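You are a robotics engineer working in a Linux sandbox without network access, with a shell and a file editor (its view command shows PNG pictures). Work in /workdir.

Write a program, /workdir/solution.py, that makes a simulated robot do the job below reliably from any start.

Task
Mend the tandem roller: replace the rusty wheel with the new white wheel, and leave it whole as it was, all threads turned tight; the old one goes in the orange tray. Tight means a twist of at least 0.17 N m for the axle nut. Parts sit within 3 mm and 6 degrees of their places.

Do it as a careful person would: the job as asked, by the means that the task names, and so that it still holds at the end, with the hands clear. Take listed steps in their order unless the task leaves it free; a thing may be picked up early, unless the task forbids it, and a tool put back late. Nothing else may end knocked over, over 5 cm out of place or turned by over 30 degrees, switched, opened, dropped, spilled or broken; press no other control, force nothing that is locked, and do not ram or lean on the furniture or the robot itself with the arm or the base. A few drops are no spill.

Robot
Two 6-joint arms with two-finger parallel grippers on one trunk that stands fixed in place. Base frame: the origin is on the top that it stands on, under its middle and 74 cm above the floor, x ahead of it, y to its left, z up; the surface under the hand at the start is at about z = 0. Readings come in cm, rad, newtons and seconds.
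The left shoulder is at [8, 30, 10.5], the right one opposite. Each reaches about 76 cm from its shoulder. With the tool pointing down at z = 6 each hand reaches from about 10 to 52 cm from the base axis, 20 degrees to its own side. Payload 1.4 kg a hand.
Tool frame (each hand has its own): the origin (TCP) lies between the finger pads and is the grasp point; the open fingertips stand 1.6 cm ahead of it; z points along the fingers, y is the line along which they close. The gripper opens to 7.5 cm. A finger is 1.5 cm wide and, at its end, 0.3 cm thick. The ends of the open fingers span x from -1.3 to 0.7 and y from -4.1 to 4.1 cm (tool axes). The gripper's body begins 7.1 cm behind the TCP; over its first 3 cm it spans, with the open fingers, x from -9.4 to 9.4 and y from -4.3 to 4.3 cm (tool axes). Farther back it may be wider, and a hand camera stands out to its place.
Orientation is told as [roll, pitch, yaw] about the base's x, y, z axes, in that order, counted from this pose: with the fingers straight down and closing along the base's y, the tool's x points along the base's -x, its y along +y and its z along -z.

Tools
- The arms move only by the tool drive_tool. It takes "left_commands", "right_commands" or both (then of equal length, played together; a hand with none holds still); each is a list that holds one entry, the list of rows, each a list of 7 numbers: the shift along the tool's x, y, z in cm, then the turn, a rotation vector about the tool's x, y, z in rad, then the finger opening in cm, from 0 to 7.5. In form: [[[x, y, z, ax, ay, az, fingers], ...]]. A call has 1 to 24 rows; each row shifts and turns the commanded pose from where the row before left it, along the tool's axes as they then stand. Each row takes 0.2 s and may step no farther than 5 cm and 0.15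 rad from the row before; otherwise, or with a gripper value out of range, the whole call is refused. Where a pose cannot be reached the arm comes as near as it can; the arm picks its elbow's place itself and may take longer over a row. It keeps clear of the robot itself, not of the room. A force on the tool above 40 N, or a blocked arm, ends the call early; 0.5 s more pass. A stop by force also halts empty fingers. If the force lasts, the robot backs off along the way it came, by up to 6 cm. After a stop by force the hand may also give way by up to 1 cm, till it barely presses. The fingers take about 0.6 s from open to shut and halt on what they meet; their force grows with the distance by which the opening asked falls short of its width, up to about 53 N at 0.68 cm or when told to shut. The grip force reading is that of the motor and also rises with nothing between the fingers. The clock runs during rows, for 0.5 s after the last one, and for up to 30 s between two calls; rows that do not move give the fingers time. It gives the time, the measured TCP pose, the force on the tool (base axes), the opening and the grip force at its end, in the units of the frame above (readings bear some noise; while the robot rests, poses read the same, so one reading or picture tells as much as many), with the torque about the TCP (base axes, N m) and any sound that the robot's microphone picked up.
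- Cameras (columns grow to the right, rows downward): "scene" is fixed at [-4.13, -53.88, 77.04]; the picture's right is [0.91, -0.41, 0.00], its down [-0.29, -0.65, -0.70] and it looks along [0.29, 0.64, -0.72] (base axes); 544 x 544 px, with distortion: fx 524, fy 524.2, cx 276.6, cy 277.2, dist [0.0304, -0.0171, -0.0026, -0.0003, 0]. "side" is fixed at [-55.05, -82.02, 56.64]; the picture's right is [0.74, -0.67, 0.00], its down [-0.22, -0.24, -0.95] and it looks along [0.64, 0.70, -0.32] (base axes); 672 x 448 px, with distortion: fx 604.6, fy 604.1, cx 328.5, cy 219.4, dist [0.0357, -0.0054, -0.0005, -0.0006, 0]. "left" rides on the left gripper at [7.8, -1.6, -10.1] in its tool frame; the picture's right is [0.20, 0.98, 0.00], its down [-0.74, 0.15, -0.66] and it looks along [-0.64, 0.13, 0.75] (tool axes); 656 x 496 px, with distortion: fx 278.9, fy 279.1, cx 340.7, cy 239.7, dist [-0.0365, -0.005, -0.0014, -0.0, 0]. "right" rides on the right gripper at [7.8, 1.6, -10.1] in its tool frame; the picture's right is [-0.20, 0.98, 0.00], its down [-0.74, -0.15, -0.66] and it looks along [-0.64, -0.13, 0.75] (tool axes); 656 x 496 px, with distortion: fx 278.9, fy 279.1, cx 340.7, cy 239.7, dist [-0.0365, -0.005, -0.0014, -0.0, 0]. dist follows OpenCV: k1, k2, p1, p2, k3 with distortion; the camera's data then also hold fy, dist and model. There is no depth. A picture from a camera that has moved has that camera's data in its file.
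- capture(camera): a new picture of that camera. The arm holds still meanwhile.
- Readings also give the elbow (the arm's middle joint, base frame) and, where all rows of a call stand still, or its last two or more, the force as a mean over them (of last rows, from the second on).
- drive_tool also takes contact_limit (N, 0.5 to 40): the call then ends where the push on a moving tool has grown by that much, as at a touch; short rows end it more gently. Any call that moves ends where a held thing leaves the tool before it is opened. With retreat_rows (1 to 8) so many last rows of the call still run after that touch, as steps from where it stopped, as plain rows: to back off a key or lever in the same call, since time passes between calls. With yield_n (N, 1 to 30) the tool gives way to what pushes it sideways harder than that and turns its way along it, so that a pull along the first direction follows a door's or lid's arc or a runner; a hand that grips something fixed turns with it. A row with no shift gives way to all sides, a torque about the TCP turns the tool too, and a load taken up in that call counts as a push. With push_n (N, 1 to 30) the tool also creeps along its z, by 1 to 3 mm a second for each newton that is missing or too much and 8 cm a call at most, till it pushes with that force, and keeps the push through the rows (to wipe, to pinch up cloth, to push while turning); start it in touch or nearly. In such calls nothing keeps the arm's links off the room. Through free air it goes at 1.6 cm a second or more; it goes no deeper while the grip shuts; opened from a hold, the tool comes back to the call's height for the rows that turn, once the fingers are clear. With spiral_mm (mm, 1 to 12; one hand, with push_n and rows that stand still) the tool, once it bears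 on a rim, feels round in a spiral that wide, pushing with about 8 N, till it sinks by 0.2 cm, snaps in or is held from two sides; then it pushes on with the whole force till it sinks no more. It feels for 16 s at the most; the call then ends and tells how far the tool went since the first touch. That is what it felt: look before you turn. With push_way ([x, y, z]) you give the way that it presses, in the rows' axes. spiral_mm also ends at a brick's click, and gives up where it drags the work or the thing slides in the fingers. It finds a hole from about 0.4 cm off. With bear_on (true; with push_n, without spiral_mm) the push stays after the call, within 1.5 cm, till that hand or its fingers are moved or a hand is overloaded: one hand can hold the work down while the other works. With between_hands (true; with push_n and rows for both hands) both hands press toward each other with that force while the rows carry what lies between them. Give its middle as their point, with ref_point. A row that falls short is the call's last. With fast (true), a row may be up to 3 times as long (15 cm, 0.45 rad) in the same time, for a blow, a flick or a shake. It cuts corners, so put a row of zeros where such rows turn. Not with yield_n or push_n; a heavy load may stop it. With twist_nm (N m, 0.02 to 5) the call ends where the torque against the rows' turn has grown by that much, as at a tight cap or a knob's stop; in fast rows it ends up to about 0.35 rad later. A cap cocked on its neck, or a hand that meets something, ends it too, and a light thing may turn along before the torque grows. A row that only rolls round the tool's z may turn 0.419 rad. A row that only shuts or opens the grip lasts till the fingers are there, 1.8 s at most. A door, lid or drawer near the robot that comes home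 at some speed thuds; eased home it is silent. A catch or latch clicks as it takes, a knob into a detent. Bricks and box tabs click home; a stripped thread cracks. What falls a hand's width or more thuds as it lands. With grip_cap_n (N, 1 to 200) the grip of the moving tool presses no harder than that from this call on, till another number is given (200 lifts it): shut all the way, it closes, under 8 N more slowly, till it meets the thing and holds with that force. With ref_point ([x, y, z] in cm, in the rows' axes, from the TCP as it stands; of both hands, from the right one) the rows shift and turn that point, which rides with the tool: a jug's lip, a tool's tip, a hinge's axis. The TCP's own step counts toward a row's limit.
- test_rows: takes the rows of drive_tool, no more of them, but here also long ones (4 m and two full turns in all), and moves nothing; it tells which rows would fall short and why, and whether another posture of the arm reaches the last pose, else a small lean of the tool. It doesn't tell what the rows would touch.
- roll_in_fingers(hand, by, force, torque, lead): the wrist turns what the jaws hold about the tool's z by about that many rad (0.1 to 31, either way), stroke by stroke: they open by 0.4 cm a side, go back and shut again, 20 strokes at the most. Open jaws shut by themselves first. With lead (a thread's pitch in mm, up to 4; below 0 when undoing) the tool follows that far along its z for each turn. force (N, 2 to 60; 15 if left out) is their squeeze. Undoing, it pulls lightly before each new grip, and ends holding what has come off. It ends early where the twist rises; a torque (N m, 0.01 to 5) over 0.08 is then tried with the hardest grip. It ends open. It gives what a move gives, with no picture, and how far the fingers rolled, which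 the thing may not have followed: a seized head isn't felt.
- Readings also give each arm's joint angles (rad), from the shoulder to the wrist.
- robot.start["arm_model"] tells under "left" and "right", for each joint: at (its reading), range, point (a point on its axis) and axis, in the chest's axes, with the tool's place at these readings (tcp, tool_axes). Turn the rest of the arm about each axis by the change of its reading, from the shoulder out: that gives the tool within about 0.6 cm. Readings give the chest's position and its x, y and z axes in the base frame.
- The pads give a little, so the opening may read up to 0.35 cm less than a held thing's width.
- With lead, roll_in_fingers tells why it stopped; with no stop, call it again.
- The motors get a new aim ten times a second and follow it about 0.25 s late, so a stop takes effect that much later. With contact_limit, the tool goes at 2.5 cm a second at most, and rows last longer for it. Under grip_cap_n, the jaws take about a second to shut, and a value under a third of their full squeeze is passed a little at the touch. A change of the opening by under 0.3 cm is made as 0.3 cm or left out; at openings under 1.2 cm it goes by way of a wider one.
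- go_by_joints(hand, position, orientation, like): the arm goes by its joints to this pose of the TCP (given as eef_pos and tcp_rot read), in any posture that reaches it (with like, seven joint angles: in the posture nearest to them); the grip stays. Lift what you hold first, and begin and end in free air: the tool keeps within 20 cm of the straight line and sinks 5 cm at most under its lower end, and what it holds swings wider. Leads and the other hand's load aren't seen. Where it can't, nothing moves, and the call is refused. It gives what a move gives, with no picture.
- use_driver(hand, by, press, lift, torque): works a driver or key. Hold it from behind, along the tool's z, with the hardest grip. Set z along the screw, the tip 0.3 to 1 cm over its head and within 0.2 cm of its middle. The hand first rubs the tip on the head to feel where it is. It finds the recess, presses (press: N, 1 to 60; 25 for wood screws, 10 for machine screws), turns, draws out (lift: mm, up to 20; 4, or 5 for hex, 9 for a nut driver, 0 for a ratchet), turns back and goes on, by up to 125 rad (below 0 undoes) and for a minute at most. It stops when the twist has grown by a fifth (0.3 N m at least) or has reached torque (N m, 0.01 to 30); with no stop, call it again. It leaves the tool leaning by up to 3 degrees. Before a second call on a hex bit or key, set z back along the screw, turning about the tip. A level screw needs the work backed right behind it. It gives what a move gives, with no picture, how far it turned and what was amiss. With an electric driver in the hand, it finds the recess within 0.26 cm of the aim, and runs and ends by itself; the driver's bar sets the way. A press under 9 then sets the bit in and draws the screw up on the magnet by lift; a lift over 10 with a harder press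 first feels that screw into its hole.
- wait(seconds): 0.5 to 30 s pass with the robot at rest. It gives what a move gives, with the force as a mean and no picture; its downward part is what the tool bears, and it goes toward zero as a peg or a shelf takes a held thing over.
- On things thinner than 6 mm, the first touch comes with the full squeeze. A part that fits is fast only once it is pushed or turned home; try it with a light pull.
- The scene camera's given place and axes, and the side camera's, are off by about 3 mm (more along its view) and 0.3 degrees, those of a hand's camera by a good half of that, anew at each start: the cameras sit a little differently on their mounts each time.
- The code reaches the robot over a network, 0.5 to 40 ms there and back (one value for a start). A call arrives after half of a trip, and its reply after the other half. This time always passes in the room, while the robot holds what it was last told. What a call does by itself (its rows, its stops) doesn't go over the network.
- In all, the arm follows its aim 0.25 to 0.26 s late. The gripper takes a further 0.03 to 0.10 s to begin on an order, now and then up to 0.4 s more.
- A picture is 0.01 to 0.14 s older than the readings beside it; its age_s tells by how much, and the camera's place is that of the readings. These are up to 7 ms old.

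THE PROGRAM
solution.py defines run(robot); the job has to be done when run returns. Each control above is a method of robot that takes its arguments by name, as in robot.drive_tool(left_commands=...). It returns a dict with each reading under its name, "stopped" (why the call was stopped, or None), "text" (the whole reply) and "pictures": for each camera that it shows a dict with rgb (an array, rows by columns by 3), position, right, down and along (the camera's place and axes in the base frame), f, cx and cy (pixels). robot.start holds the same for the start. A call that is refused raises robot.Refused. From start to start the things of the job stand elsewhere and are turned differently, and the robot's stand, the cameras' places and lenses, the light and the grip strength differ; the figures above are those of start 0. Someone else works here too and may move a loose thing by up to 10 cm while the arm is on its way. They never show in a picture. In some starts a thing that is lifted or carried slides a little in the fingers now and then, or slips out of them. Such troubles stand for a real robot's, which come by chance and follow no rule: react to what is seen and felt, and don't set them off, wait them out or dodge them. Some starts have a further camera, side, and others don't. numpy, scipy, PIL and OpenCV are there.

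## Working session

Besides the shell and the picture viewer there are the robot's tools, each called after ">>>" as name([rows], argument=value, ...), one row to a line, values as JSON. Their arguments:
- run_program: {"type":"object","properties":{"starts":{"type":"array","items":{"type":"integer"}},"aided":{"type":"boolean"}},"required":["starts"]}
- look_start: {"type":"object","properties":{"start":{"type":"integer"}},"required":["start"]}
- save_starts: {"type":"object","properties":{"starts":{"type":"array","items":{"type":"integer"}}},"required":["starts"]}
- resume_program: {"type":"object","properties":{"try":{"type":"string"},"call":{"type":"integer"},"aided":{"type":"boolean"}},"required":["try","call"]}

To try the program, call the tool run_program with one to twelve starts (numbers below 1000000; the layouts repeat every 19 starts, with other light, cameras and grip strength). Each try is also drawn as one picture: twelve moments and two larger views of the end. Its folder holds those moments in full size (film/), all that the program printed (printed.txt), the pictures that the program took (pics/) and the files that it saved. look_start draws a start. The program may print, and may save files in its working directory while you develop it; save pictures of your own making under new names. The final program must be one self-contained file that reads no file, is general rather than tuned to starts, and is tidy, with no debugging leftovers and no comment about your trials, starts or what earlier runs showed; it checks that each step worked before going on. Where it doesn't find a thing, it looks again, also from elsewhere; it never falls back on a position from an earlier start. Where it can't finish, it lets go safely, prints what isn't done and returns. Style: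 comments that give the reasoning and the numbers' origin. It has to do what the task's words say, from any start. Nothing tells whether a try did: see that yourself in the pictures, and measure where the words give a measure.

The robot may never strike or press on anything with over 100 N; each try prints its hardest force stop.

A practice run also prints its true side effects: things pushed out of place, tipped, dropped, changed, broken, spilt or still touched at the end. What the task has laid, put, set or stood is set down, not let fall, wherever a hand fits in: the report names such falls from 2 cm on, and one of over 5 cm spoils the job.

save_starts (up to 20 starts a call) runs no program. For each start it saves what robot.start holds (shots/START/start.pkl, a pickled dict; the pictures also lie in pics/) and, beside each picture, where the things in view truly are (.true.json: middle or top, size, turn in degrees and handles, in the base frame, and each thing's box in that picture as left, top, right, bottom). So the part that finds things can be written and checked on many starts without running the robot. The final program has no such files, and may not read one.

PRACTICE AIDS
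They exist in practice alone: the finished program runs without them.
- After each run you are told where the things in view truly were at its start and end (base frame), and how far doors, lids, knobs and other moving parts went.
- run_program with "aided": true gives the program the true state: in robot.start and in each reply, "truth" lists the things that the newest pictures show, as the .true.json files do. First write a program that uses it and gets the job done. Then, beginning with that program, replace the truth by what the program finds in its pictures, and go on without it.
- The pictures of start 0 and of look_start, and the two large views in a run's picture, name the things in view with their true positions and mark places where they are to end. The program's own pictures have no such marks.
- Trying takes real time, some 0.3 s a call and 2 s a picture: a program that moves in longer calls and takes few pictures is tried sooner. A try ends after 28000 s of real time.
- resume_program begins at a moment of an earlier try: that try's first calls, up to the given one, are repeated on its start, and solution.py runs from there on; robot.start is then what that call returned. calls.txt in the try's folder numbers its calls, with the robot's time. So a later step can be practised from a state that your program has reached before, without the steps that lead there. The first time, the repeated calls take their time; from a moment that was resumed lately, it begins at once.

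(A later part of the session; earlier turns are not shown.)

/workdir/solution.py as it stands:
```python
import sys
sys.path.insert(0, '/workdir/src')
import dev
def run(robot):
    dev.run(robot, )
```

```bash
cd /workdir && sed -n 1,380p src/p/5_job.py
```

```text
# ----------------------------------------------------------------------------------------- the job

CLEAR = 1.2  # hand and load pass this high over things: twice what the arm strays, yet a part that slips falls little
HEADINGS = np.arange(24) * np.pi / 12
LEAN = 0.65  # the most that the hand can pitch with its fingertips on the table: its body is then 1.2 cm above it
TIGHT = 0.26  # N m beyond friction: half as much again as asked, and under half of what the grip can pass


def hold(part, yaw, pitch):
    """The part's pose in a hand that has taken it at this yaw and pitch."""
    return (Pose(part.tips, pointing_down(yaw, pitch)) * Pose(-TIPS * Z)).inv


def upright(pose):
    """Level, or leaning no more than the hand can follow."""
    return pose.R[2, 2] > np.cos(LEAN)


class Job:
    def __init__(self, robot):
        self.robot = robot
        self.arms = [Arm(robot, side) for side in ("left", "right")]
        self.busy = None  # the arm that is away from home
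        self.roller, self.tray, self.plate = Roller(), Tray(), Plate()
        self.nuts = [Nut(), Nut()]
        self.kept, self.rusty, self.spare = Wheel("white"), Wheel("rust"), Wheel("white")
        self.things = [Stand(), self.roller, self.tray, self.plate, self.kept, self.rusty, self.spare] + self.nuts
        self.cameras = {name: picture["position"] for name, picture in robot.start["pictures"].items()}
        self.tables = {}  # the table's colour in each fixed camera
        self.rusty_side = None

    # Keeping clear of things.

    def standing(self, skip=()):
        held = [arm.part for arm in self.arms]
        return [thing for thing in self.things if thing.pose is not None and thing not in [*skip, *held]]

    def ground(self, points, margin, skip=()):
        """The height of whatever stands within margin of each point."""
        heights = np.zeros(points.shape[:-1])
        for thing in self.standing(skip):
            local = level(thing.pose.p, thing.pose.yaw).inv(points)
            for solid in thing.solids:
                top = thing.pose.p[2] + solid.top + (solid.radius + solid.half.max()) * np.sin(thing.pose.tilt)
                heights = np.where(solid.distance(local) < margin, np.maximum(heights, top), heights)
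        return heights

    def safe_height(self, arm, pose):
        """The TCP's height, no less than that of pose, at which the hand and its load are clear there."""
        points = pose(np.vstack([*fingers(arm.opening), Z * TIPS, BODY, arm.held(arm.part.hull) if arm.part else BODY]))
        # The robot itself keeps clear of its own trunk and feet.
        return pose.p[2] + max(0.0, (self.ground(points, 1.0, self.things[:1]) + CLEAR - points[:, 2]).max())

    def rise(self, arm, height):
        """Straight up. Friction and the load may hold the arm back, so it goes again till it is there."""
        start = arm.pose
        for extra in (0.0, 0.3, 0.6):
            if arm.pose.p[2] < height - 0.3:
                arm.travel(start.moved(Z * (height + extra - start.p[2])))
        if arm.pose.p[2] < height - 0.6:
            raise Trouble(f"the {arm.side} hand is held down")

    def go(self, arm, goal, opening=None):
        """Straight up till clear, then over whatever is in the way to the lowest clear pose above goal."""
        if self.busy not in (arm, None):
            self.park()
        self.busy, arm.goal = arm, goal
        self.rise(arm, self.safe_height(arm, arm.pose))
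        arm.opening = opening or arm.opening
        goal = goal.moved(Z * (self.safe_height(arm, goal) - goal.p[2]))
        poses = [arm.pose] + arm.between(arm.pose, goal, 2.0)
        if poses[0].apart(goal) > 1:  # ramps, not steps: the lagging arm cuts corners
            needs = np.array([self.safe_height(arm, pose) for pose in poses])
            if arm.part is None and poses[0].apart(goal) > 4:  # over the tray's rim, in case it has been moved
                needs = np.maximum(needs, 3 + CLEAR + TIPS)
            heights = [(needs - 0.5 * np.array([pose.apart(other) for other in poses])).max() for pose in poses]
            self.rise(arm, heights[0] - 0.3)
            poses = [pose.moved(Z * (height - pose.p[2])) for pose, height in zip(poses, heights)]
            poses += arm.between(poses[-1], goal, 1.0)
        arm.follow(poses[1:])

    def park(self):
        if self.busy:
            self.go(self.busy, self.busy.home)
            self.busy = None

    # Looking.

    def overview(self, camera="scene"):
        view = View(self.robot.capture(camera=camera)["pictures"][camera])
        for points in self.arms[0].links() + self.arms[1].links():
            view.blank(view.pose.inv(points), 1)
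        if camera not in self.tables:  # most of what lies between the arms is bare table
            self.tables[camera] = view.usual_colour(grid(np.arange(10, 36, 0.5), np.arange(-25, 25, 0.5)))
        view.table = self.tables[camera]
        return view

    def look(self, arm):
        """A picture from the hand; if the roller is in it, the arm's model is corrected by it."""
        view = arm.capture()
        free = view.free.copy()
        if arm.part:
            view.blank(arm.mount.inv(arm.held(arm.part.hull)))
        fit = fit_camera(view, self.roller, not arm.fixes)
        view.gauged = fit.share > 0.6 and fit.count >= (30 if arm.fixes else 70)
        view.fit = fit
        if view.gauged:
            arm.fix(fit.pose * arm.mount.inv)
            view.pose = fit.pose
            if arm.table is None:
                around = grid(np.arange(-12, 9, 0.5), np.arange(-17, 17, 0.5))
                view.table = arm.table = view.usual_colour(self.roller.pose(around)[Roller.base.distance(around) > 1][None])
        view.free = free
        return view

    def vantage(self, arm, point, height, twist=0.0, short=3.0):
        """A pose short of point from which the hand's camera, which looks ahead, sees it; within easy reach."""
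        bearing = arm.bearing(point)
        out = np.clip(np.hypot(*(point - arm.pivots[0])[:2]) - short, 21, 38)
        return Pose(arm.pivots[0] * (1, 1, 0) + turn(Z * bearing) @ (out, 0, height), pointing_down(bearing + twist))

    def gauge(self, arm):
        """An arm's first look at the roller, from well above, since till then it may be 2 cm off."""
        for twist in (0, 0.6, -0.6):
            if not arm.fixes:
                if arm.mount is None:
                    arm.capture()
                self.go(arm, self.vantage(arm, self.roller.pose.p, 10, twist))
                self.look(arm)
        if not arm.fixes:
            raise Trouble(f"the {arm.side} camera does not find the roller")

    def lookouts(self):
        """Pictures of the table from ever more places. An arm that swings outward clears the fixed camera's view."""
        yield self.overview()
        if self.busy:
            self.park()
            yield self.overview()
        if "side" in self.cameras:
            yield self.overview("side")
        for arm in sorted(self.arms, key=lambda arm: np.linalg.norm(arm.pivots[0] - self.cameras["scene"])):
            for inward in (-0.6, 0.3, 0.8, 1.3):
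                ahead = turn(-Z * inward * np.sign(arm.pivots[0][1])) @ X * 24
                self.go(arm, self.vantage(arm, arm.pivots[0] + ahead, 14), 7.5)
                if arm.table is not None and inward > 0:
                    yield self.look(arm)
                yield self.overview()

    def beyond(self, pose):
        """How far pose lies behind the studs. The leaflet, with pictures of the parts, may stand from 8 cm on."""
        return pose.p[0] - self.roller.pose.p[0]

    def leads(self, view, thing, heights=(0.0, 1.4, 3.4)):
        """Sightings of the thing, on the table or on the roller's levels, that are not a known twin of it.

        Another job's parts lie on a board past the tray, from 35 cm beside the roller on.
        """
        twins = [other for other in self.standing([thing]) if other.name == thing.name]
        leads = []
        for height in heights[:1 if thing is self.tray else 3]:
            for pose in sightings(view, thing, height):
                under = np.zeros(1) if thing is self.tray else self.ground(pose(thing.hull), 0.0, [thing])
                lowest = under.min() if thing.lost else under.max()  # a fallen thing may lean on something
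                if (lowest - 1 < height < under.max() + 1 and self.beyond(pose) < 14
                        and abs(pose.p[1] - self.roller.pose.p[1]) < 35 and self.ground(pose.p, 1.0, [thing]) < 8
                        and all(pose.apart(twin.pose) > thing.extent * 1.4 for twin in twins)):
                    leads.append(pose)
        return leads

    def clearance(self, part, pose):
        """How far the part at pose is above what would bear it."""
        points = pose(part.hull)
        return (points[:, 2] - self.ground(points, 0.0, [part])).min()

    def recognise(self, view, thing, guesses, tilt=0.03):
        """The best fit of the thing near one of the guesses in a hand's picture, or None."""
        reaches = (30, 20, 12, 8, 4, 3, 2) if thing is self.tray else (10, 6, 4, 3, 2, 2)
        fits = [fit_thing(view, thing, guess, (1.0, 1.0, 0.3 + tilt, tilt, tilt, 0.1), reaches=reaches) for guess in guesses]
        self.last = max(fits, key=lambda fit: fit.share * (fit.count >= 25), default=None)
        fits = [fit for fit in fits if fit.share > 0.6 and fit.count >= 25 and likeness(view, thing, fit.pose) > 0.4]
        return max(fits, key=lambda fit: fit.share, default=None)

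    def pinpoint(self, view, thing):
        """Updates the thing's pose from a hand's picture, also if it has moved or fallen over. Tells if it is there."""
        best = self.recognise(view, thing, [thing.pose])
        if best is None or best.share < 0.85 or thing.lost:
            guesses = [thing.pose] + sorted(self.leads(view, thing), key=thing.pose.apart)[:4]
            if thing is self.plate:  # from afar it looks the same turned round
                guesses += [guess * level((1.4, 0, 0), np.pi) for guess in guesses]
            best = self.recognise(view, thing, guesses)
            if best is None or best.share < (0.9 if thing.lost else 0.75):
                poses = [pose for guess in guesses if guess.tilt < 0.1 for pose in tumbles(view, thing, guess)]
                fallen = self.recognise(view, thing, poses, 0.25)
                if fallen and fallen.share > max(0.7, best.share + 0.08 if best else 0):
                    best = fallen
        if best is None:
            return False
        pose = best.pose
        if pose.R[2, 2] < 0 and isinstance(thing, Wheel):  # both its faces are alike
            pose = pose * Pose(2 * thing.middle, turn(X * np.pi))
        thing.pose, thing.lost = level(pose.p, pose.yaw), False
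        if pose.R[2, 2] < np.cos(0.1):  # its size tells its distance poorly, but it must rest on something
            sight = (view.pose.p - pose.p) / (view.pose.p - pose.p)[2]
            thing.pose = pose.moved(-sight * np.clip(self.clearance(thing, pose), -0.5, 0.5))
        return True

    def inspect(self, thing):
        """Pinpoints the thing from a distance, at need from a second side; the hand stays short of the leaflet."""
        arm = min(self.arms, key=lambda arm: np.linalg.norm(arm.pivots[0] - thing.pose.p) - 3 * (arm is self.busy))
        self.gauge(arm)
        for twist in (0.0, 0.6)[:1 + thing.lost]:
            self.go(arm, self.vantage(arm, thing.pose.p, 9, twist, max(3.0, self.beyond(thing.pose))), 7.5)
            if self.pinpoint(self.look(arm), thing):
                return True
        return False

    def search(self, thing, confirm):
        """Tries where the thing was last seen, then each sighting in ever more pictures, till confirm holds."""
        found, last, tried = thing.pose is not None and confirm(), thing.pose, []
        for view in () if found else self.lookouts():
            for thing.lost in (False, True):
                leads = self.leads(view, thing)
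                for lead in (sorted(leads, key=last.apart) if last else leads)[:3]:
                    if all(lead.apart(other) > 2.5 for other in tried):
                        thing.pose, thing.lost = lead, True
                        tried.append(lead)
                        found = confirm()
                        if found:
                            return found
        if not found:
            thing.pose = None
            raise Trouble(f"the {thing.name} is not to be found")
        return found

    # Choosing how to hold a part and where to put it.

    def merit(self, arm, part, tool, lift=1.0):
        """How well the arm can have its open hand round the part at tool and that much higher; 0 or less if not."""
        twist = abs(wrap(tool.yaw - arm.bearing(tool.p)))
        if twist > 2.1:
            return -1.0
        points = tool(np.vstack([*fingers(part.width + part.play), BODY]))
        gaps = sum((self.ground(points, margin, [part]) < points[:, 2] + 0.15).all() for margin in (0.15, 0.5, 1.0))
        room = min(arm.room(tool), arm.room(tool.moved(Z * lift)), 0.2) - 0.04 if gaps else -1.0
        mishaps = sum(tool.apart(other) < 3 and abs(wrap(tool.yaw - other.yaw)) < 0.7 for other in arm.mishaps)
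        # Fingers that do not close level would graze a leaning part on their way down.
        ease = 0.5 ** mishaps * (1 - abs(tool.R[2, 1])) ** 2
        return (room + 0.05 * gaps - 0.02 * twist) * ease if room > 0 else room

    def best_hold(self, arm, part, held, pose):
        """(merit, tool pose): the best way for the arm to have the part at pose."""
        # The part must go straight up and down past a stud or the tray's rim.
        lift = STUD_TOP + 1.0 - pose.p[2] if self.on_stud(part, pose) or self.tray.holds(pose) else 1.0
        tools = [pose * level((0, 0, 0), spin) * held.inv for spin in (HEADINGS if part.round else [0])]
        return max(((self.merit(arm, part, tool, lift), tool) for tool in tools), key=lambda option: option[0])

    def on_stud(self, part, pose):
        hole = pose(Y * STUD_Y) if part is self.plate else pose.p
        return any(np.hypot(*(self.roller.seat(side, 0).p - hole)[:2]) < 0.5 for side in (-1, 1))

    def plan(self, part, places):
        """(arm, held): a hand and a hold that serve at all the places, or None. Upright holds come first."""
        options = []
        for pitch in (0, -0.25, 0.25):
            for yaw in [0] if part.round else [-np.pi / 2, np.pi / 2]:
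                held = hold(part, yaw, pitch)
                for arm in self.arms:
                    merit = min(self.best_hold(arm, part, held, place)[0] for place in places)
                    if merit > 0:
                        options.append((merit + 0.04 * (arm is self.busy) - 0.2 * abs(pitch), arm, held))
            if any(option[0] > 0.1 for option in options):
                break
        return max(options, key=lambda option: option[0])[1:] if options else None

    def free_spot(self, part, usable):
        """The nearest usable place for the part where fresh pictures show bare table all round it."""
        views = [self.overview()] + ([self.look(self.busy)] if self.busy and self.busy.fixes else [])
        bare = np.any([seen & masks["table"] for masks, seen in (view.colours(TABLE) for view in views)], 0)
        bare = cv2.medianBlur(bare.astype(np.uint8), 5)
        empty = self.ground(TABLE, 0.5, [part]) == 0
        spots = [level(p, self.roller.pose.yaw) for p in TABLE[::6, ::6][empty[::6, ::6]]
                 if np.hypot(*p[:2]) > 14 and all(np.hypot(*(p - arm.pivots[0])[:2]) > 18 for arm in self.arms)]
        spots = sorted((spot for spot in spots if self.beyond(spot) < 2), key=part.pose.apart)
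        for mask in (empty * bare, empty):  # if the arms hide too much, what is known of the table must do
            space = cv2.distanceTransform(np.pad(mask.astype(np.uint8), 1), cv2.DIST_L2, 5)[1:-1, 1:-1] * STEP
            for spot in spots:
                cells = (spot(part.hull) - TABLE[0, 0])[None, :, 1::-1] / STEP
                if View.sample(space, cells).min() > 2.2 and usable(spot):
                    return spot
        raise Trouble(f"there is no free place for the {part.name}")

    # Picking and placing.

    def approach(self, part, target):
        """Brings a hand over the part and sees it there. Gives (arm, held), or None if it is not there."""
        if (part.lost or self.beyond(part.pose) > 5) and not self.inspect(part):  # it may be the leaflet's picture
            return None
        for _ in range(4):
            before = part.pose
            stance = before if upright(before) else level(before(part.middle))
            plan = (target and self.plan(part, [stance, target])) or self.plan(part, [stance])
            if plan is None:
                raise Trouble(f"no hand can take the {part.name} where it lies")
            arm, held = plan
            self.gauge(arm)
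            self.go(arm, self.best_hold(arm, part, held, stance)[1], part.width + part.play)
            if not self.pinpoint(self.look(arm), part):
                arm.mishaps.append(arm.goal)
                return None
            same = part.round or abs(wrap(before.yaw - part.pose.yaw)) < 0.1
            if same and before.apart(part.pose) < 0.8 and upright(before) == upright(part.pose):
                return plan
        return None

    def take(self, part, target):
        for _ in range(5):
            arm, held = self.search(part, lambda: self.approach(part, target))
            if upright(part.pose) or not part.round:
                merit, tool = self.best_hold(arm, part, held, part.pose)
                if merit <= 0:
                    raise Trouble(f"the fingers do not fit round the {part.name}")
                self.lower_onto(arm, tool)
                arm.jaws(max(0, part.width - 1))  # 0.7 short of the width gives the full squeeze
                self.lift(arm, part, held)
                return arm
            self.roll_over(part)
        raise Trouble(f"the {part.name} does not come upright")

    def roll_over(self, part):
        """Turns a round part that stands on edge or on its head toward upright.

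        It is taken across its level diameter and set down with the hand pitched, past the angle from which it
        tips over by itself. From its head that takes a pitch each way, and gets it only as far as its edge.
        """
        middle, axis = part.pose(part.middle), part.pose.R[:, 2]
        tips = middle + Z * max(-0.4, self.ground(middle, 0.0, [part]) + 0.6 - middle[2])
        ways = [(np.arctan2(axis[1], axis[0]) + half, 0) for half in (0, np.pi)]
        if axis[2] < -0.8:
            ways = [(yaw, pitch) for yaw in HEADINGS for pitch in (-LEAN, 0, LEAN)]
        options = [(arm, Pose(tips, pointing_down(*way)) * Pose(-TIPS * Z)) for arm in self.arms for way in ways]
        arm, tool = max(options, key=lambda option: self.merit(option[0], part, option[1]) * (0.1 + option[1].tilt))
        if self.merit(arm, part, tool) <= 0:
            raise Trouble(f"the fingers do not fit round the fallen {part.name}")
        self.gauge(arm)
        self.go(arm, tool, part.width + part.play)
        self.lower_onto(arm, tool)
        arm.jaws(part.width - 1)
        arm.part, arm.held = part, arm.pose.inv * part.pose
        self.check_grip(arm)
        pitch = max((-LEAN, LEAN), key=lambda pitch: (pointing_down(0, pitch) @ arm.held.R)[2, 2])

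        def landing(spot):
            poses = [Pose(spot.p, pointing_down(yaw, pitch) @ arm.held.R) * Pose(-part.middle) for yaw in HEADINGS]
            tools = [pose.moved(-Z * pose(part.hull)[:, 2].min()) * arm.held.inv for pose in poses]
            return max(((self.merit(arm, part, tool, 3.0), tool) for tool in tools), key=lambda option: option[0])

        tool = landing(self.free_spot(part, lambda spot: landing(spot)[0] > 0.2))[1]
        self.go(arm, tool)
        arm.travel(tool.moved(-0.1 * Z), 0.5, free=False)
        self.let_go(arm)
        part.lost = True

    def lower_onto(self, arm, tool):
        over = tool.moved(Z * (arm.pose.p[2] - tool.p[2]))
        if arm.pose.apart(over) > 0.25 or abs(wrap(arm.pose.yaw - tool.yaw)) > 0.1:
            arm.travel(over)
        arm.travel(tool, 0.7)
        if arm.pose.p[2] > tool.p[2] + 0.7 or arm.settle(tool, within=(0.2, 0.12, 0.025, 0.05), tries=6) > 3:
            raise Trouble("the fingers met something on their way down")

    def lift(self, arm, part, held):
        """Raises the part just gripped till a picture shows it clear of all that is round it."""
        lay = arm.pose.inv(part.pose(part.tips))  # the pads centre and square it; along them it stays as it lay
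        arm.part, arm.held = part, held.moved((lay - held(part.tips)) * (1, 0, 1))
        self.check_grip(arm)
        for _ in range(3):
            self.rise(arm, self.safe_height(arm, arm.pose))
            self.measure(arm)
            if self.safe_height(arm, arm.pose) < arm.pose.p[2] + CLEAR / 2:
                return
```

```bash
cd /workdir && sed -n 381,760p src/p/5_job.py
```

```text
        raise Trouble(f"the {part.name} does not come up with the hand")

    def check_grip(self, arm):
        if not arm.grips(arm.part):
            raise Trouble(f"the {arm.part.name} is not between the fingers")

    def measure(self, arm):
        """Looks how the part sits in the fingers now. It can slide along the pads and swivel between them."""
        self.check_grip(arm)
        view, part = self.look(arm), arm.part
        if part.round:
            view.free = view.whole  # these hide the fingers, not the other way round
        tool = arm.pose
        fits = []
        for shift, swivel in [(0, 0), (0.5, 0), (-0.4, 0), (0, 0.3), (0, -0.3), (0.5, 0.3), (0.5, -0.3)]:
            if not fits or fits[-1].share < 0.75:
                guess = tool * Pose(Z * (TIPS + shift), turn(Y * swivel)) * Pose(-Z * TIPS) * arm.held
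                fits.append(fit_thing(view, part, guess, (0.3, 0.05, 0.3, 0.01, 0.1, 0.01), tool.R))
        fit = self.last = max(fits, key=lambda fit: fit.share)
        if fit.share < 0.55:
            raise Trouble(f"the {part.name} does not sit in the fingers as it should")
        arm.held, part.pose = tool.inv * fit.pose, fit.pose

    def carry(self, arm, target):
        """Takes the held part to just above target; gives target turned as the hand will set it down."""
        merit, tool = self.best_hold(arm, arm.part, arm.held, target)
        if merit <= 0:
            raise Trouble(f"the {arm.part.name} cannot be set down as it is held")
        self.go(arm, tool)
        target = tool * arm.held
        self.measure(arm)
        return target

    def put(self, arm, target):
        """Sets the held part down at target and checks by a fresh picture that it lies there."""
        part = arm.part
        if self.tray.holds(target):  # the tray is loose: see from above its rim that it is still there
            self.carry(arm, target.moved(Z * 4))
            if not self.pinpoint(self.look(arm), self.tray):
                self.tray.pose = None
                raise Trouble("the tray has gone")
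            target = self.tray.seat()
        target = self.carry(arm, target)
        if self.on_stud(part, target):
            self.feed(arm, target)
        for push in (0.2, 0.5, 0.8):  # each 0.1 cm too deep presses with about 2 N
            arm.travel(target.moved(-push * Z) * arm.held.inv, 0.5, free=False)
            self.check_grip(arm)
            if (arm.pose * arm.held).p[2] < target.p[2] + 0.25:
                break
        self.let_go(arm)
        if not self.lies_at(arm, part, target):
            part.lost = True
            raise Trouble(f"the {part.name} does not lie where it was put")

    def let_go(self, arm):
        part, pose = arm.part, arm.pose * arm.held
        arm.jaws(part.width + part.play)
        part.pose, arm.part = level(pose(part.middle), pose.yaw) * Pose(-part.middle), None
        self.rise(arm, self.safe_height(arm, arm.pose))

    def feed(self, arm, target):
        """Lowers the held part over its stud in short steps, with a picture after each.

        The arm strays up to 0.3 cm in a descent, twice what the chamfers take up. So where the part stalls, on
        the stud's tip or on its shoulder, it is stirred in a widening circle under a light push.
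        """
        part, stir = arm.part, 0.0
        holes = np.outer((-1, 1) if part is self.plate else (0,), Y * STUD_Y)
        entry = target.moved(Z * (STUD_TOP + 0.25 - target.p[2]))
        arm.travel(entry * arm.held.inv, 0.5)
        for _ in range(3):
            arm.settle(entry * arm.held.inv, arm.held.p, (0.09, 0.15, 0.015, 0.015 if part is self.plate else 0.1), 5)
            self.measure(arm)
            if np.abs(part.pose(holes) - entry(holes))[:, :2].max() < 0.12:
                break
        for _ in range(12):
            left = part.pose(holes)[:, 2].max() - target.p[2]
            if left < 0.18:
                return
            goal = target.moved(Z * max(left - (0.4 if stir else 0.7), -0.3)) * arm.held.inv
            spiral = [goal.moved(stir * s * turn(Z * s * 5 * np.pi) @ X) for s in np.linspace(1, 0, 20)]
            arm.follow(arm.between(arm.pose, goal, 0.25) + spiral * bool(stir), free=False)
            self.measure(arm)
            sunk = left - (part.pose(holes)[:, 2].max() - target.p[2])
            stir = 0.0 if sunk > 0.3 else min(stir + 0.3, 0.6)
        raise Trouble(f"the {part.name} does not go on the stud")

    def lies_at(self, arm, part, target):
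        if not self.pinpoint(self.look(arm), part):
            return False
        if not self.on_stud(part, target):
            return self.tray.holds(part.pose) == self.tray.holds(target)
        if self.on_stud(part, part.pose) and abs(part.pose.p[2] - target.p[2]) < 0.25 and part.pose.tilt < 0.1:
            part.pose = target
            return True
        return False

    def recover(self, arm):
        """After a mishap: sets down what is still held, or notes where it may have fallen, and lifts the hand."""
        part = arm.part
        if part is None:
            arm.jaws(min(max(arm.opening, arm.width + 1.2, 2.5), 7.5))
            return self.rise(arm, self.safe_height(arm, arm.pose))
        part.pose = arm.pose * arm.held
        if arm.grips(part):
            with suppress(Trouble):
                spot = self.free_spot(part, lambda spot: self.best_hold(arm, part, arm.held, spot)[0] > 0)
                self.go(arm, self.best_hold(arm, part, arm.held, spot)[1])
            with suppress(Trouble):  # wherever it has got to, down till it stands
                arm.travel(arm.pose.moved(-Z * (self.clearance(part, arm.pose * arm.held) + 0.2)), 0.5, free=False)
        self.let_go(arm)
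        part.pose, part.lost = part.pose.moved(-Z * self.clearance(part, part.pose)), True

    def persist(self, step, *args):
        """Does a step, starting it afresh after each mishap. Either way the hands end empty."""
        for tries_left in range(5, -1, -1):
            try:
                return step(*args)
            except Trouble as trouble:
                print(f"Trouble: {trouble}.")
                if self.busy:
                    self.busy.mishaps.append(self.busy.goal)
                    with suppress(Trouble):
                        self.recover(self.busy)
                if not tries_left:
                    raise

    def move(self, part, target):
        """Takes the part to target, by way of the table if no one hand reaches both places."""
        for _ in range(3):
            arm = self.take(part, target)
            direct = self.best_hold(arm, part, arm.held, target)[0] > 0
            goal = target if direct else self.free_spot(part, lambda spot: (
                self.best_hold(arm, part, arm.held, spot)[0] > 0 and self.plan(part, [spot, target])))
            self.put(arm, goal)
            if direct:
                return
        raise Trouble(f"the {part.name} cannot be brought to its place")

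    def set_aside(self, arm):
        part = arm.part
        spot = self.free_spot(part, lambda spot: self.best_hold(arm, part, arm.held, spot)[0] > 0.15)
        self.put(arm, spot)

    # The nuts. The last joint turns a little over half a turn, so they are turned stroke by stroke.

    def stroke_range(self, nut):
        """(arm, low, high): the arm that can swing farthest round the nut, and between which yaws.

        Far out the wrist cannot bend enough for an upright hand, so the nut may be gripped at a slant.
        """
        options = []
        for arm in self.arms:
            far = np.hypot(*(nut.pose.p - arm.pivots[0])[:2])
            for nut.pitch in (0.0, -0.12):
                run = []
                for yaw in arm.bearing(nut.pose.p) + np.arange(-2.2, 2.2, 0.05):
                    run = run + [yaw] if arm.room(self.nut_grip(nut, yaw).moved(Z)) > 0.09 else []
                    if run:
                        options.append((run[-1] - run[0] - 0.03 * far + 5 * nut.pitch, nut.pitch, arm, run[0], run[-1]))
        if not options:
            raise Trouble("no hand reaches the nut")
        _, nut.pitch, *best = max(options, key=lambda option: option[0])
        return best

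    def nut_grip(self, nut, yaw):
        """The fingertips stay 0.4 cm off the plate, more than the arm strays in a swing."""
        return level((*nut.pose.p[:2], max(nut.pose.p[2], NUT_SEAT + 0.1)), yaw) * hold(nut, 0, nut.pitch).inv

    def nut_height(self, arm, nut):
        """Sees how far the nut is up its stud; None if it is not there."""
        view = self.look(arm)
        fit = self.last = fit_thing(view, nut, nut.pose, (0.2, 0.2, 0.4, 0.01, 0.01, 0.01))
        if fit.share < 0.6 or likeness(view, nut, fit.pose) < 0.5:
            return None
        nut.pose = level((*nut.pose.p[:2], fit.pose.p[2]))
        return fit.pose.p[2]

    def threaded(self, nut, side):
        """Tells if the nut was last seen upright on its stud, and if so centres it there."""
        if nut.pose is None or nut.lost or nut.pose.apart(self.roller.seat(side, 0)) > 0.5 or nut.pose.R[2, 2] < 0.98:
            return False
        nut.pose = self.roller.seat(side, np.clip(nut.pose.p[2], NUT_SEAT, THREAD_START))
        return True

    def straddle(self, arm, nut, yaw):
        """Sees that the nut is on its stud, at need from a second side, and comes down round it, fingers open."""
        self.gauge(arm)
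        for heading in (yaw, arm.bearing(nut.pose.p)):
            self.go(arm, self.nut_grip(nut, heading), nut.width + nut.play)
            if self.nut_height(arm, nut) is not None:
                return self.lower_onto(arm, self.nut_grip(nut, yaw))
        nut.lost = True
        raise Trouble("the nut is not to be seen on its stud")

    def swing_back(self, arm, nut, yaw):
        bearing = arm.bearing(nut.pose.p)
        now = bearing + wrap(arm.pose.yaw - bearing)
        arm.opening = nut.width + nut.play
        stop = arm.roll(self.nut_grip(nut, now), nut.pose.p, yaw - now, free=True)
        if stop or arm.settle(self.nut_grip(nut, yaw), within=(0.25, 0.18, 0.03, 0.2), tries=4) > 3:
            raise Trouble("the open fingers caught on something")

    def squared(self, arm, nut):
        """The pose into which the closing fingers pull the hand."""
        here = Pose(arm.pose.p, pointing_down(arm.pose.yaw, nut.pitch))
        return here * Pose(Y * here.inv(nut.pose.p)[1])

    def unscrew(self, nut, side):
        """Turns the nut off its stud and lays it on the table."""
        if not self.threaded(nut, side):
            self.search(nut, lambda: self.approach(nut, None))
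            if not self.threaded(nut, side):
                return self.clear_away(nut)
        arm, low, high = self.stroke_range(nut)
        self.straddle(arm, nut, low)
        gain = LEAD * (high - low) / (2 * np.pi)
        for stroke in range(int(3 * (THREAD_START - NUT_SEAT) / gain)):
            if stroke % 3 == 2:
                self.nut_height(arm, nut)
            start, arm.opening = self.squared(arm, nut), nut.width - 1
            # Once most of the thread is undone, each stroke ends with a pull: the hand rises if the nut is off.
            pull = 0.7 * (max(stroke * gain, nut.pose.p[2] - NUT_SEAT) > 0.35)
            stop = arm.roll(start, nut.pose.p, high - low, gain, pull)
            if stop or not arm.grips(nut):
                nut.lost = True
                raise Trouble("the fingers slid off the nut")
            # The arm itself gives by up to 0.3 cm, but a free nut that is let go above the stud's tip topples.
            if pull and arm.pose.p[2] - start.p[2] > gain + 0.12:
                arm.travel(arm.pose.moved(Z * 0.8), free=False)
            risen = arm.pose.p[2] - start.p[2]
            if pull and risen > gain + 0.5:
                nut.pose = nut.pose.moved(Z * risen)
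                self.lift(arm, nut, hold(nut, 0, nut.pitch))
                return self.set_aside(arm)
            nut.pose = nut.pose.moved(Z * gain * (nut.pose.p[2] < THREAD_START))
            self.swing_back(arm, nut, low)
        raise Trouble("the nut does not come off")

    def screw_on(self, nut, side):
        """Sets the nut on its stud, runs it down and tightens it."""
        if nut.pose is None or nut.lost:
            self.search(nut, lambda: self.approach(nut, None))
        if not self.threaded(nut, side):
            self.move(nut, self.roller.seat(side, THREAD_START))
        arm, low, high = self.stroke_range(nut)
        self.straddle(arm, nut, high)
        gain = LEAD * (high - low) / (2 * np.pi)
        for stroke in range(int(3 * (THREAD_START - NUT_SEAT) / gain)):
            start, arm.opening = self.squared(arm, nut), nut.width - 1
            push = 0.2 * (nut.pose.p[2] > THREAD_START - 0.15)  # till the thread has caught
            # The stop comes up to 0.35 rad late, which adds about 0.25 N m: still less than the grip passes.
            stop = arm.roll(start.moved(-Z * push), nut.pose.p, low - high, -gain, twist_nm=0.12)
            if not arm.grips(nut):
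                raise Trouble("the fingers slid off the nut")
            nut.pose = nut.pose.moved(-Z * gain * (not stop and nut.pose.p[2] > NUT_SEAT))
            self.swing_back(arm, nut, (low + high) / 2 + 0.5 if stop else high)
            if stop or stroke % 3 == 2:
                height = self.nut_height(arm, nut)
                if height is None:
                    raise Trouble("the nut is not to be seen on its stud")
                if stop and height < NUT_SEAT + 0.15 and self.tighten(arm, nut):
                    arm.jaws(nut.width + nut.play)
                    return self.rise(arm, self.safe_height(arm, arm.pose))
                if stop:
                    self.swing_back(arm, nut, high)
        raise Trouble("the nut does not come down tight")

    def tighten(self, arm, nut):
        """Turns in steps of 3 degrees (0.04 N m each on a seated nut) till the torque read says it is tight."""
        arm.roll(self.nut_grip(nut, arm.pose.yaw), nut.pose.p, -0.2, free=True)
        friction = max(arm.torque, 0.03)  # what turning the open hand the same way reads
        start, torques = self.squared(arm, nut), [0.0]
        arm.jaws(nut.width - 1)
        for step in range(16):
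            arm.roll(Pose(nut.pose.p, turn(-Z * 0.05 * step)) * start.moved(-nut.pose.p), nut.pose.p, -0.05)
            torques.append(arm.torque - friction)
            if min(torques[-2:]) > TIGHT:
                break
        self.torques = torques
        return sorted(torques)[-2] > TIGHT - 0.04 and arm.grips(nut)

    # The steps.

    def find_roller(self):
        """It is nearly the same either way round, so both ways are fitted."""
        for view in self.lookouts():
            guesses = [guess * Pose(shift) * flip for guess in sightings(view, self.roller, 0.0)[:3]
                       for shift in grid(*[np.array([-0.8, 0, 0.8])] * 2).reshape(-1, 3)
                       for flip in (Pose(), level((1.2, 0, 0), np.pi))]
            fits = [fit_thing(view, self.roller, guess, (1, 1, 0.001, 1e-4, 1e-4, 0.05), reaches=(5, 3, 2, 2))
                    for guess in guesses]
            fits = [fit for fit in fits if fit.share > 0.85 and fit.count > 75]  # nearly half of its outline
            if fits:
                pose = max(fits, key=lambda fit: fit.count).pose
                self.last = max(fits, key=lambda fit: fit.count)
                self.roller.pose = level(pose.p, pose.yaw)
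                self.plate.pose = self.roller.seat(0, PLATE_SEAT)
                for side, nut, wheel in zip((-1, 1), self.nuts, (self.rusty, self.kept)):
                    nut.pose, wheel.pose = self.roller.seat(side, NUT_SEAT), self.roller.seat(side, WHEEL_SEAT)
                for thing in (self.tray, self.spare):
                    thing.pose = next(iter(self.leads(view, thing, [0.0])), None)
                return
        raise Trouble("the roller is not to be found")

    def find_the_rest(self):
        """Before anything comes apart, and so that the hands can keep clear of them."""
        for thing in (self.tray, self.spare):
            if thing.pose is None:
                self.search(thing, lambda: self.inspect(thing))

    def clear_away(self, part):
        """Lays the part on the table, unless it is seen to lie there."""
        if part.pose is None or part.lost or part.pose.p[2] < 0.5:
            self.search(part, lambda: self.approach(part, None))
        if part.pose.p[2] > 0.5 or part.pose.tilt > 0.1:
            self.set_aside(self.take(part, None))

    def tell_wheels(self):
        """With the plate off, both wheels lie open to view."""
        for view in self.lookouts():
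            rust = {side: likeness(view, self.rusty, self.roller.seat(side, WHEEL_SEAT)) for side in (-1, 1)}
            side = max(rust, key=rust.get)
            if rust[side] > rust[-side] + 0.3:
                self.rusty_side = side
                self.rusty.pose, self.kept.pose = (self.roller.seat(s, WHEEL_SEAT) for s in (side, -side))
                return
        raise Trouble("the rusty wheel cannot be told from the good one")

    def discard_rusty(self):
        if self.rusty.lost:
            self.search(self.rusty, lambda: self.inspect(self.rusty))
        self.search(self.tray, lambda: self.inspect(self.tray))
        if not self.tray.holds(self.rusty.pose) or self.rusty.pose.tilt > 0.1:
            self.move(self.rusty, self.tray.seat())

    def fit_spare(self):
        self.move(self.spare, self.roller.seat(self.rusty_side, WHEEL_SEAT))

    def fit_plate(self):
        self.move(self.plate, self.roller.seat(0, PLATE_SEAT))

    def steps(self):
        return [("find the roller", self.find_roller),
                ("find the tray and the new wheel", self.find_the_rest),
                ("take the first nut off", self.unscrew, self.nuts[1], 1),
                ("take the second nut off", self.unscrew, self.nuts[0], -1),
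                ("lift the side plate off", self.clear_away, self.plate),
                ("tell which wheel is rusty", self.tell_wheels),
                ("put the rusty wheel in the tray", self.discard_rusty),
                ("put the new wheel on", self.fit_spare),
                ("put the side plate back", self.fit_plate),
                ("tighten the first nut", self.screw_on, self.nuts[1], 1),
                ("tighten the second nut", self.screw_on, self.nuts[0], -1)]


def run(robot):
    job = Job(robot)
    steps = job.steps()
    try:
        while steps:
            job.persist(*steps[0][1:])
            steps.pop(0)
        print("The roller is mended.")
    except Trouble as trouble:
        print(f"Stopped: {trouble}. Not done: {', '.join(step[0] for step in steps)}.")
    with suppress(Trouble):
        job.park()
```

```bash
cd /workdir && cat src/dev.py src/exp.py build.sh tmp/sum.sh ed.py dv.py
```

```text
"""Development wrapper: logs, saves pictures and the job's state. Not part of the solution."""
import pickle, time, traceback, numpy as np
import sol
from sol import *
np.set_printoptions(linewidth=250, suppress=True, precision=2)
class Spy:
    def __init__(s, robot, n=0):
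        s.r, s.start, s.Refused, s.n, s.t, s.truth = robot, robot.start, robot.Refused, n, robot.start.get('time_s', 0), None
    def __getattr__(s, k):
        f = getattr(s.r, k)
        def g(**kw):
            r = f(**kw); s.n += 1; s.last = r; s.t = r.get('time_s', s.t); s.truth = r.get('truth', s.truth)
            if k in ('drive_tool', 'go_by_joints'):
                arms = G['job'].arms if 'job' in G else []
                pickle.dump(dict(n=s.n, k=k, kw=kw, r={a: b for a, b in r.items() if a not in ('pictures', 'truth')}, aim={a.side: a.aim.copy() for a in arms}, part={a.side: a.part and a.part.name for a in arms}), G.setdefault('calls', None) or G.__setitem__('calls', open('calls.pkl', 'wb')) or G['calls']); G['calls'].flush()
            if k == 'drive_tool':
                extra = [l[:110] for l in r['text'].split('\n') if not l.startswith(('time_s', 'left_', 'right_', 'chest', 'stops so far')) and 'joints allow' not in l]
                if extra: log('!!', extra)
            return r
        return g
G = {}
def log(*a):
    s = G['spy']; print(f'[{s.n} {s.t:.0f}s]', *a, file=G['f'], flush=True)
def rel(p):
    return G['job'].roller.pose.inv(p) if G['job'].roller.pose is not None else p
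def true_near(name, p):
    """truth of the nearest thing of that name, in the true roller frame"""
    s = G['spy']
    if not s.truth or 'O' not in G: return ''
    key = {'new white wheel': 'white wheel'}.get(name, name)
    c = [(np.array([*t['centre'][:2], t['foot_top_z'][0]]) - G['O'] - (0.7 * (key == 'side plate'), 0, 0), t['tilt'], t['yaw']) for t in s.truth if t['name'] == key and 'centre' in t]
    if not c: return 'true: unseen'
    b = min(c, key=lambda c: np.linalg.norm(c[0] - p)); return f'true {b[0]} tilt {b[1]} yaw {b[2]}'
def freeze(job):
    keep = [(o, o.robot) for o in [job] + job.arms]
    for o, _ in keep: o.robot = None
    last, job.last = getattr(job, 'last', None), None
    b = pickle.dumps(job)
    for o, r in keep: o.robot = r
    job.last = last
    return b
def patch():
    def wrap_(cls, name, after=None, before=None):
        f = getattr(cls, name)
        def g(self, *a, **k):
            if before: before(self, *a, **k)
            r = f(self, *a, **k)
            if after: after(self, r, *a, **k)
            return r
        setattr(cls, name, g)
    def keep(job, v, tag):
        s = G['spy']; pic = list(s.last['pictures'].values())[0]
        pickle.dump(dict(pictures={tag: pic}, side=tag, cam=(v.pose.p, v.pose.R), table=v.table, free=np.packbits(v.free), job=freeze(job), truth=s.truth, O=G.get('O')), open(f'v{s.n:04d}_{tag}.pkl', 'wb'))
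    def b_look(job, arm): G['before'] = arm.pose
    def a_look(job, v, arm):
        g = G['before'].gap(arm.pose)
        log('look', arm.side, v.fit.count, round(v.fit.share, 2), 'corr' if v.gauged else 'NOFIX', g[:3], np.degrees(g[3:]).round(1), 'at', rel(arm.pose.p), 'yaw', round(np.degrees(arm.pose.yaw)), 'tilt', round(np.degrees(arm.pose.tilt), 1), 'w', arm.width)
        keep(job, v, arm.side)
    wrap_(Job, 'look', a_look, b_look)
    wrap_(Job, 'overview', lambda job, v, camera='scene': (log('overview', camera), keep(job, v, camera)))
    def fit_log(tag, job, thing, extra=''):
        f = job.last; p = rel(f.pose.p)
        log('  ', tag, thing.name, f.count, round(f.share, 2), p, 'tilt', round(np.degrees(np.arccos(f.pose.R[2, 2])), 1), 'yaw', round(np.degrees(f.pose.yaw), 1), extra, true_near(thing.name, p))
    wrap_(Job, 'recognise', lambda job, r, v, thing, guess, *a, **k: (r and setattr(job, 'last', r), job.last and fit_log(('seen' if r else 'NOT') + str(len(guess)), job, thing, round(likeness(v, thing, job.last.pose), 2))))
    wrap_(Job, 'nut_height', lambda job, r, arm, nut: fit_log('height' if r else 'NOT', job, nut))
    wrap_(Job, 'measure', lambda job, r, arm, *a, **k: fit_log('held', job, arm.part, f'{arm.held.p} x {job.last.x}'))
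    wrap_(Job, 'tighten', lambda job, r, arm, nut: log('tighten', r, np.array(job.torques)))
    wrap_(Job, 'free_spot', lambda job, r, part, u: log('spot', part.name, rel(r.p)))
    wrap_(Job, 'go', before=lambda job, arm, goal, *a, **k: log('go', arm.side, rel(goal.p), round(np.degrees(goal.yaw)), 'tilt', round(np.degrees(goal.tilt))))
    def b_settle(arm, *a, **k): G['n0'] = G['spy'].n
    wrap_(Arm, 'settle', lambda arm, r, *a, **k: G['spy'].n > G['n0'] and log('   settle', round(r, 2), 'calls', G['spy'].n - G['n0']), b_settle)
    def state(arm): return rel(arm.pose.p), 'yaw', round(np.degrees(arm.pose.yaw)), 'tilt', round(np.degrees(arm.pose.tilt), 1), 'w', arm.width, 'g', arm.reply[arm.side + '_grasp_force'], 'F', arm.reply[arm.side + '_wrist_force'], 'T', arm.torque
    wrap_(Arm, 'roll', lambda arm, r, start, c, by, *a, **k: abs(by) > .1 and log('   roll', round(np.degrees(by)), *state(arm), true_near('axle nut', rel(c))))
    wrap_(Arm, 'travel', lambda arm, r, goal, *a, **k: log('   travel', rel(goal.p), '->', *state(arm)))
    wrap_(Arm, 'jaws', lambda arm, r, o: log('   jaws', o, *state(arm)))
    def b_rec(job, arm): log('RECOVER', arm.side, arm.part and arm.part.name)
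    wrap_(Job, 'recover', before=b_rec)
    def pr(*a):
        log('PRINT', *a); G['np'] = G.get('np', 0) + 1
        if G['np'] < 5 or a[0] in ('done', 'FAILED'): print(' '.join(map(str, a))[:120])
        if G['np'] > 8 and a[0].startswith('Trouble'): raise RuntimeError('too many troubles')
    sol.print = pr
def run(robot, resume=None, only=None, call=None):
    t0 = time.time(); G['f'] = open('log.txt', 'w')
    spy = G['spy'] = Spy(robot); first = 0
    patch()
    if resume:
        d = pickle.load(open('/workdir/runs/' + resume, 'rb')); job = pickle.loads(d['job']); first, spy.n = d['step'], d['n']
        if d.get('O') is not None: G['O'] = d['O']
        for o in [job] + job.arms: o.robot = spy
    else:
        job = Job(spy)
        if 'truth' in robot.start:
            G['O'] = np.array([[*t['centre'][:2], 0] for t in robot.start['truth'] if t['name'] == 'side plate'][0]) - (0.7, 0, 0)
    G['job'] = job
    pickle.dump({a: b for a, b in robot.start.items() if a not in ('pictures', 'truth')}, open('start.pkl', 'wb'))
    if callable(only): return only(job)
    steps = job.steps()
    try:
        for i in range(first, len(steps)):
            if only and i not in only: continue
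            pickle.dump(dict(job=freeze(job), step=i, n=spy.n, O=G.get('O')), open(f'state{i}.pkl', 'wb'))
            log('=== STEP', i, steps[i][0], f'real {time.time() - t0:.0f}s')
            job.persist(*steps[i][1:])
        job.park(); sol.print('done')
    except Exception as e:
        log(traceback.format_exc()); sol.print('FAILED', steps[i][0], repr(e))
    log('cal', [getattr(a, 'cal', None) for a in job.arms], f'real {time.time() - t0:.0f}s')
from sol import *
import dev
def flipped(part):
    part.pose = part.pose * Pose(part.middle, turn(Y * np.pi)) * Pose(-part.middle)
def tumble_nut(job):
    job.find_roller(); job.find_the_rest(); nut = job.nuts[1]
    job.persist(job.unscrew, nut, 1)
    dev.log('=== EXP on edge'); flipped(nut); job.roll_over(nut)
    job.search(nut, lambda: job.approach(nut, None))
    dev.log('=== EXP on head'); flipped(nut); job.roll_over(nut)
    dev.log('=== EXP recover'); job.persist(job.clear_away, nut); job.park()
def tumble_wheel(job):
    job.find_roller(); job.find_the_rest(); w = job.spare
    job.search(w, lambda: job.approach(w, None))
    dev.log('=== EXP on edge'); flipped(w); job.roll_over(w)
    dev.log('=== EXP recover'); job.persist(job.clear_away, w)
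    dev.log('=== EXP lean'); arm = job.take(w, None); job.carry(arm, job.roller.pose * Pose((-5.6, 3, 1.6))); job.let_go(arm); w.lost = True
    dev.log('=== EXP recover'); job.persist(job.clear_away, w); job.park()
def both(job):
    try: (tumble_nut if job.robot.start['left_eef_pos'][2] < 11.5 else tumble_wheel)(job)
    except Exception:
        import traceback; dev.log(traceback.format_exc())
cd /workdir; cat src/p/[1-5]_*.py > src/sol.py
cat > solution.py <<EOT
import sys
sys.path.insert(0, '/workdir/src')
import dev
def run(robot):
    dev.run(robot, $1)
EOT
#!/bin/sh
# one line per step: calls/time, plus troubles and tighten results
for d in "$@"; do echo "## $d: $(grep -E '=== STEP' $d/log.txt | awk '{printf "%s:%s%s ", $5,$1,$2}')"; grep -E "PRINT|tighten (True|False)|!!" $d/log.txt | grep -v "torque grew" | cut -c1-190 | head -${N:-8}; done
def rep(f,a,b):
    import glob
    p=glob.glob('/workdir/src/p/%s_*.py'%f)[0] if len(str(f))==1 else f
    s=open(p).read(); assert s.count(a)==1,(f,s.count(a),a); open(p,'w').write(s.replace(a,b))
def between(f,a,b,new):
    import glob
    p=glob.glob('/workdir/src/p/%s_*.py'%f)[0] if len(str(f))==1 else f
    s=open(p).read(); assert s.count(a)==1,(f,s.count(a),a); i=s.index(a); j=s.index(b,i+1) if b else len(s); open(p,'w').write(s[:i]+new+s[j:])
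import pickle,sys,glob
sys.path.insert(0,'/workdir/src')
from sol import *
from crop import crop
from mont import mont,load
np.set_printoptions(linewidth=200,suppress=True,precision=2)
def getv(f):
    r=pickle.load(open(f,'rb')); v=View(r['pictures'][r['side']]); v.r=r
    if 'cam' in r:
        v.pose=Pose(*r['cam']); v.table=r['table']; v.job=pickle.loads(r['job']); v.O=v.job.roller.pose
        v.free=np.unpackbits(r['free'])[:v.free.size].reshape(v.free.shape)
        v.arm={a.side:a for a in v.job.arms}.get(r['side'])
    else:
        v.mount=Pose(*r['mount']); v.tool=Pose(*r['pose']); v.pose=v.tool*v.mount; v.O=Pose(*r['O'])
    return v
def ray(v,u,w):
    p=np.array([[[u,w]]],float)
    K=np.array([[v.f[0],0,v.c[0]],[0,v.f[1],v.c[1]],[0,0,1]])
    x=cv2.undistortPoints(p,K,v.dist)[0,0]
    return v.pose.R@np.r_[x,1]
def onz(v,u,w,z):
    d=ray(v,u,w); return v.pose.p+d*(z-v.pose.p[2])/d[2]
def bgr(v): return np.ascontiguousarray(v.r['pictures'][v.r['side']]['rgb'][:,:,::-1])
def overlay(v,curves,box,k,gam=0.75):
    x0,y0,x1,y1=box
    im=crop(bgr(v),x0,y0,x1,y1,k,gam=gam)
    for c in curves:
        for u,w in v.project(c): cv2.circle(im,(int((u-x0+.5)*k),int((w-y0+.5)*k)),1,(0,0,255),-1)
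    return im
def showfit(v,fit,size=420,pad=12):
    goal,miss,found,rows,normal=fit.dbg; uv=goal+miss[:,None]*normal
    x0,y0=np.maximum(uv.min(0)-pad,0).astype(int); x1,y1=np.minimum(uv.max(0)+pad,v.free.shape[::-1]).astype(int)
    k=size/max(x1-x0,y1-y0); im=crop(bgr(v),x0,y0,x1,y1,k,grid=False)
    for p,m,f in zip(uv,miss,found):
        cv2.circle(im,tuple(((p-(x0,y0)+.5)*k).astype(int)),2,(0,255,0) if f and abs(m)<.7 else (0,0,255),-1)
    cv2.putText(im,f'{fit.count} {fit.share:.2f}',(3,15),0,.5,(0,255,255),1)
    return im
def circ(c,r,n=40):
    a=np.arange(n)*2*np.pi/n; return np.array(c)+r*np.c_[np.cos(a),np.sin(a),0*a]
```

```bash
cd /workdir && sh build.sh "only=__import__('exp').both" && cat solution.py
```

```text
import sys
sys.path.insert(0, '/workdir/src')
import dev
def run(robot):
    dev.run(robot, only=__import__('exp').both)
```

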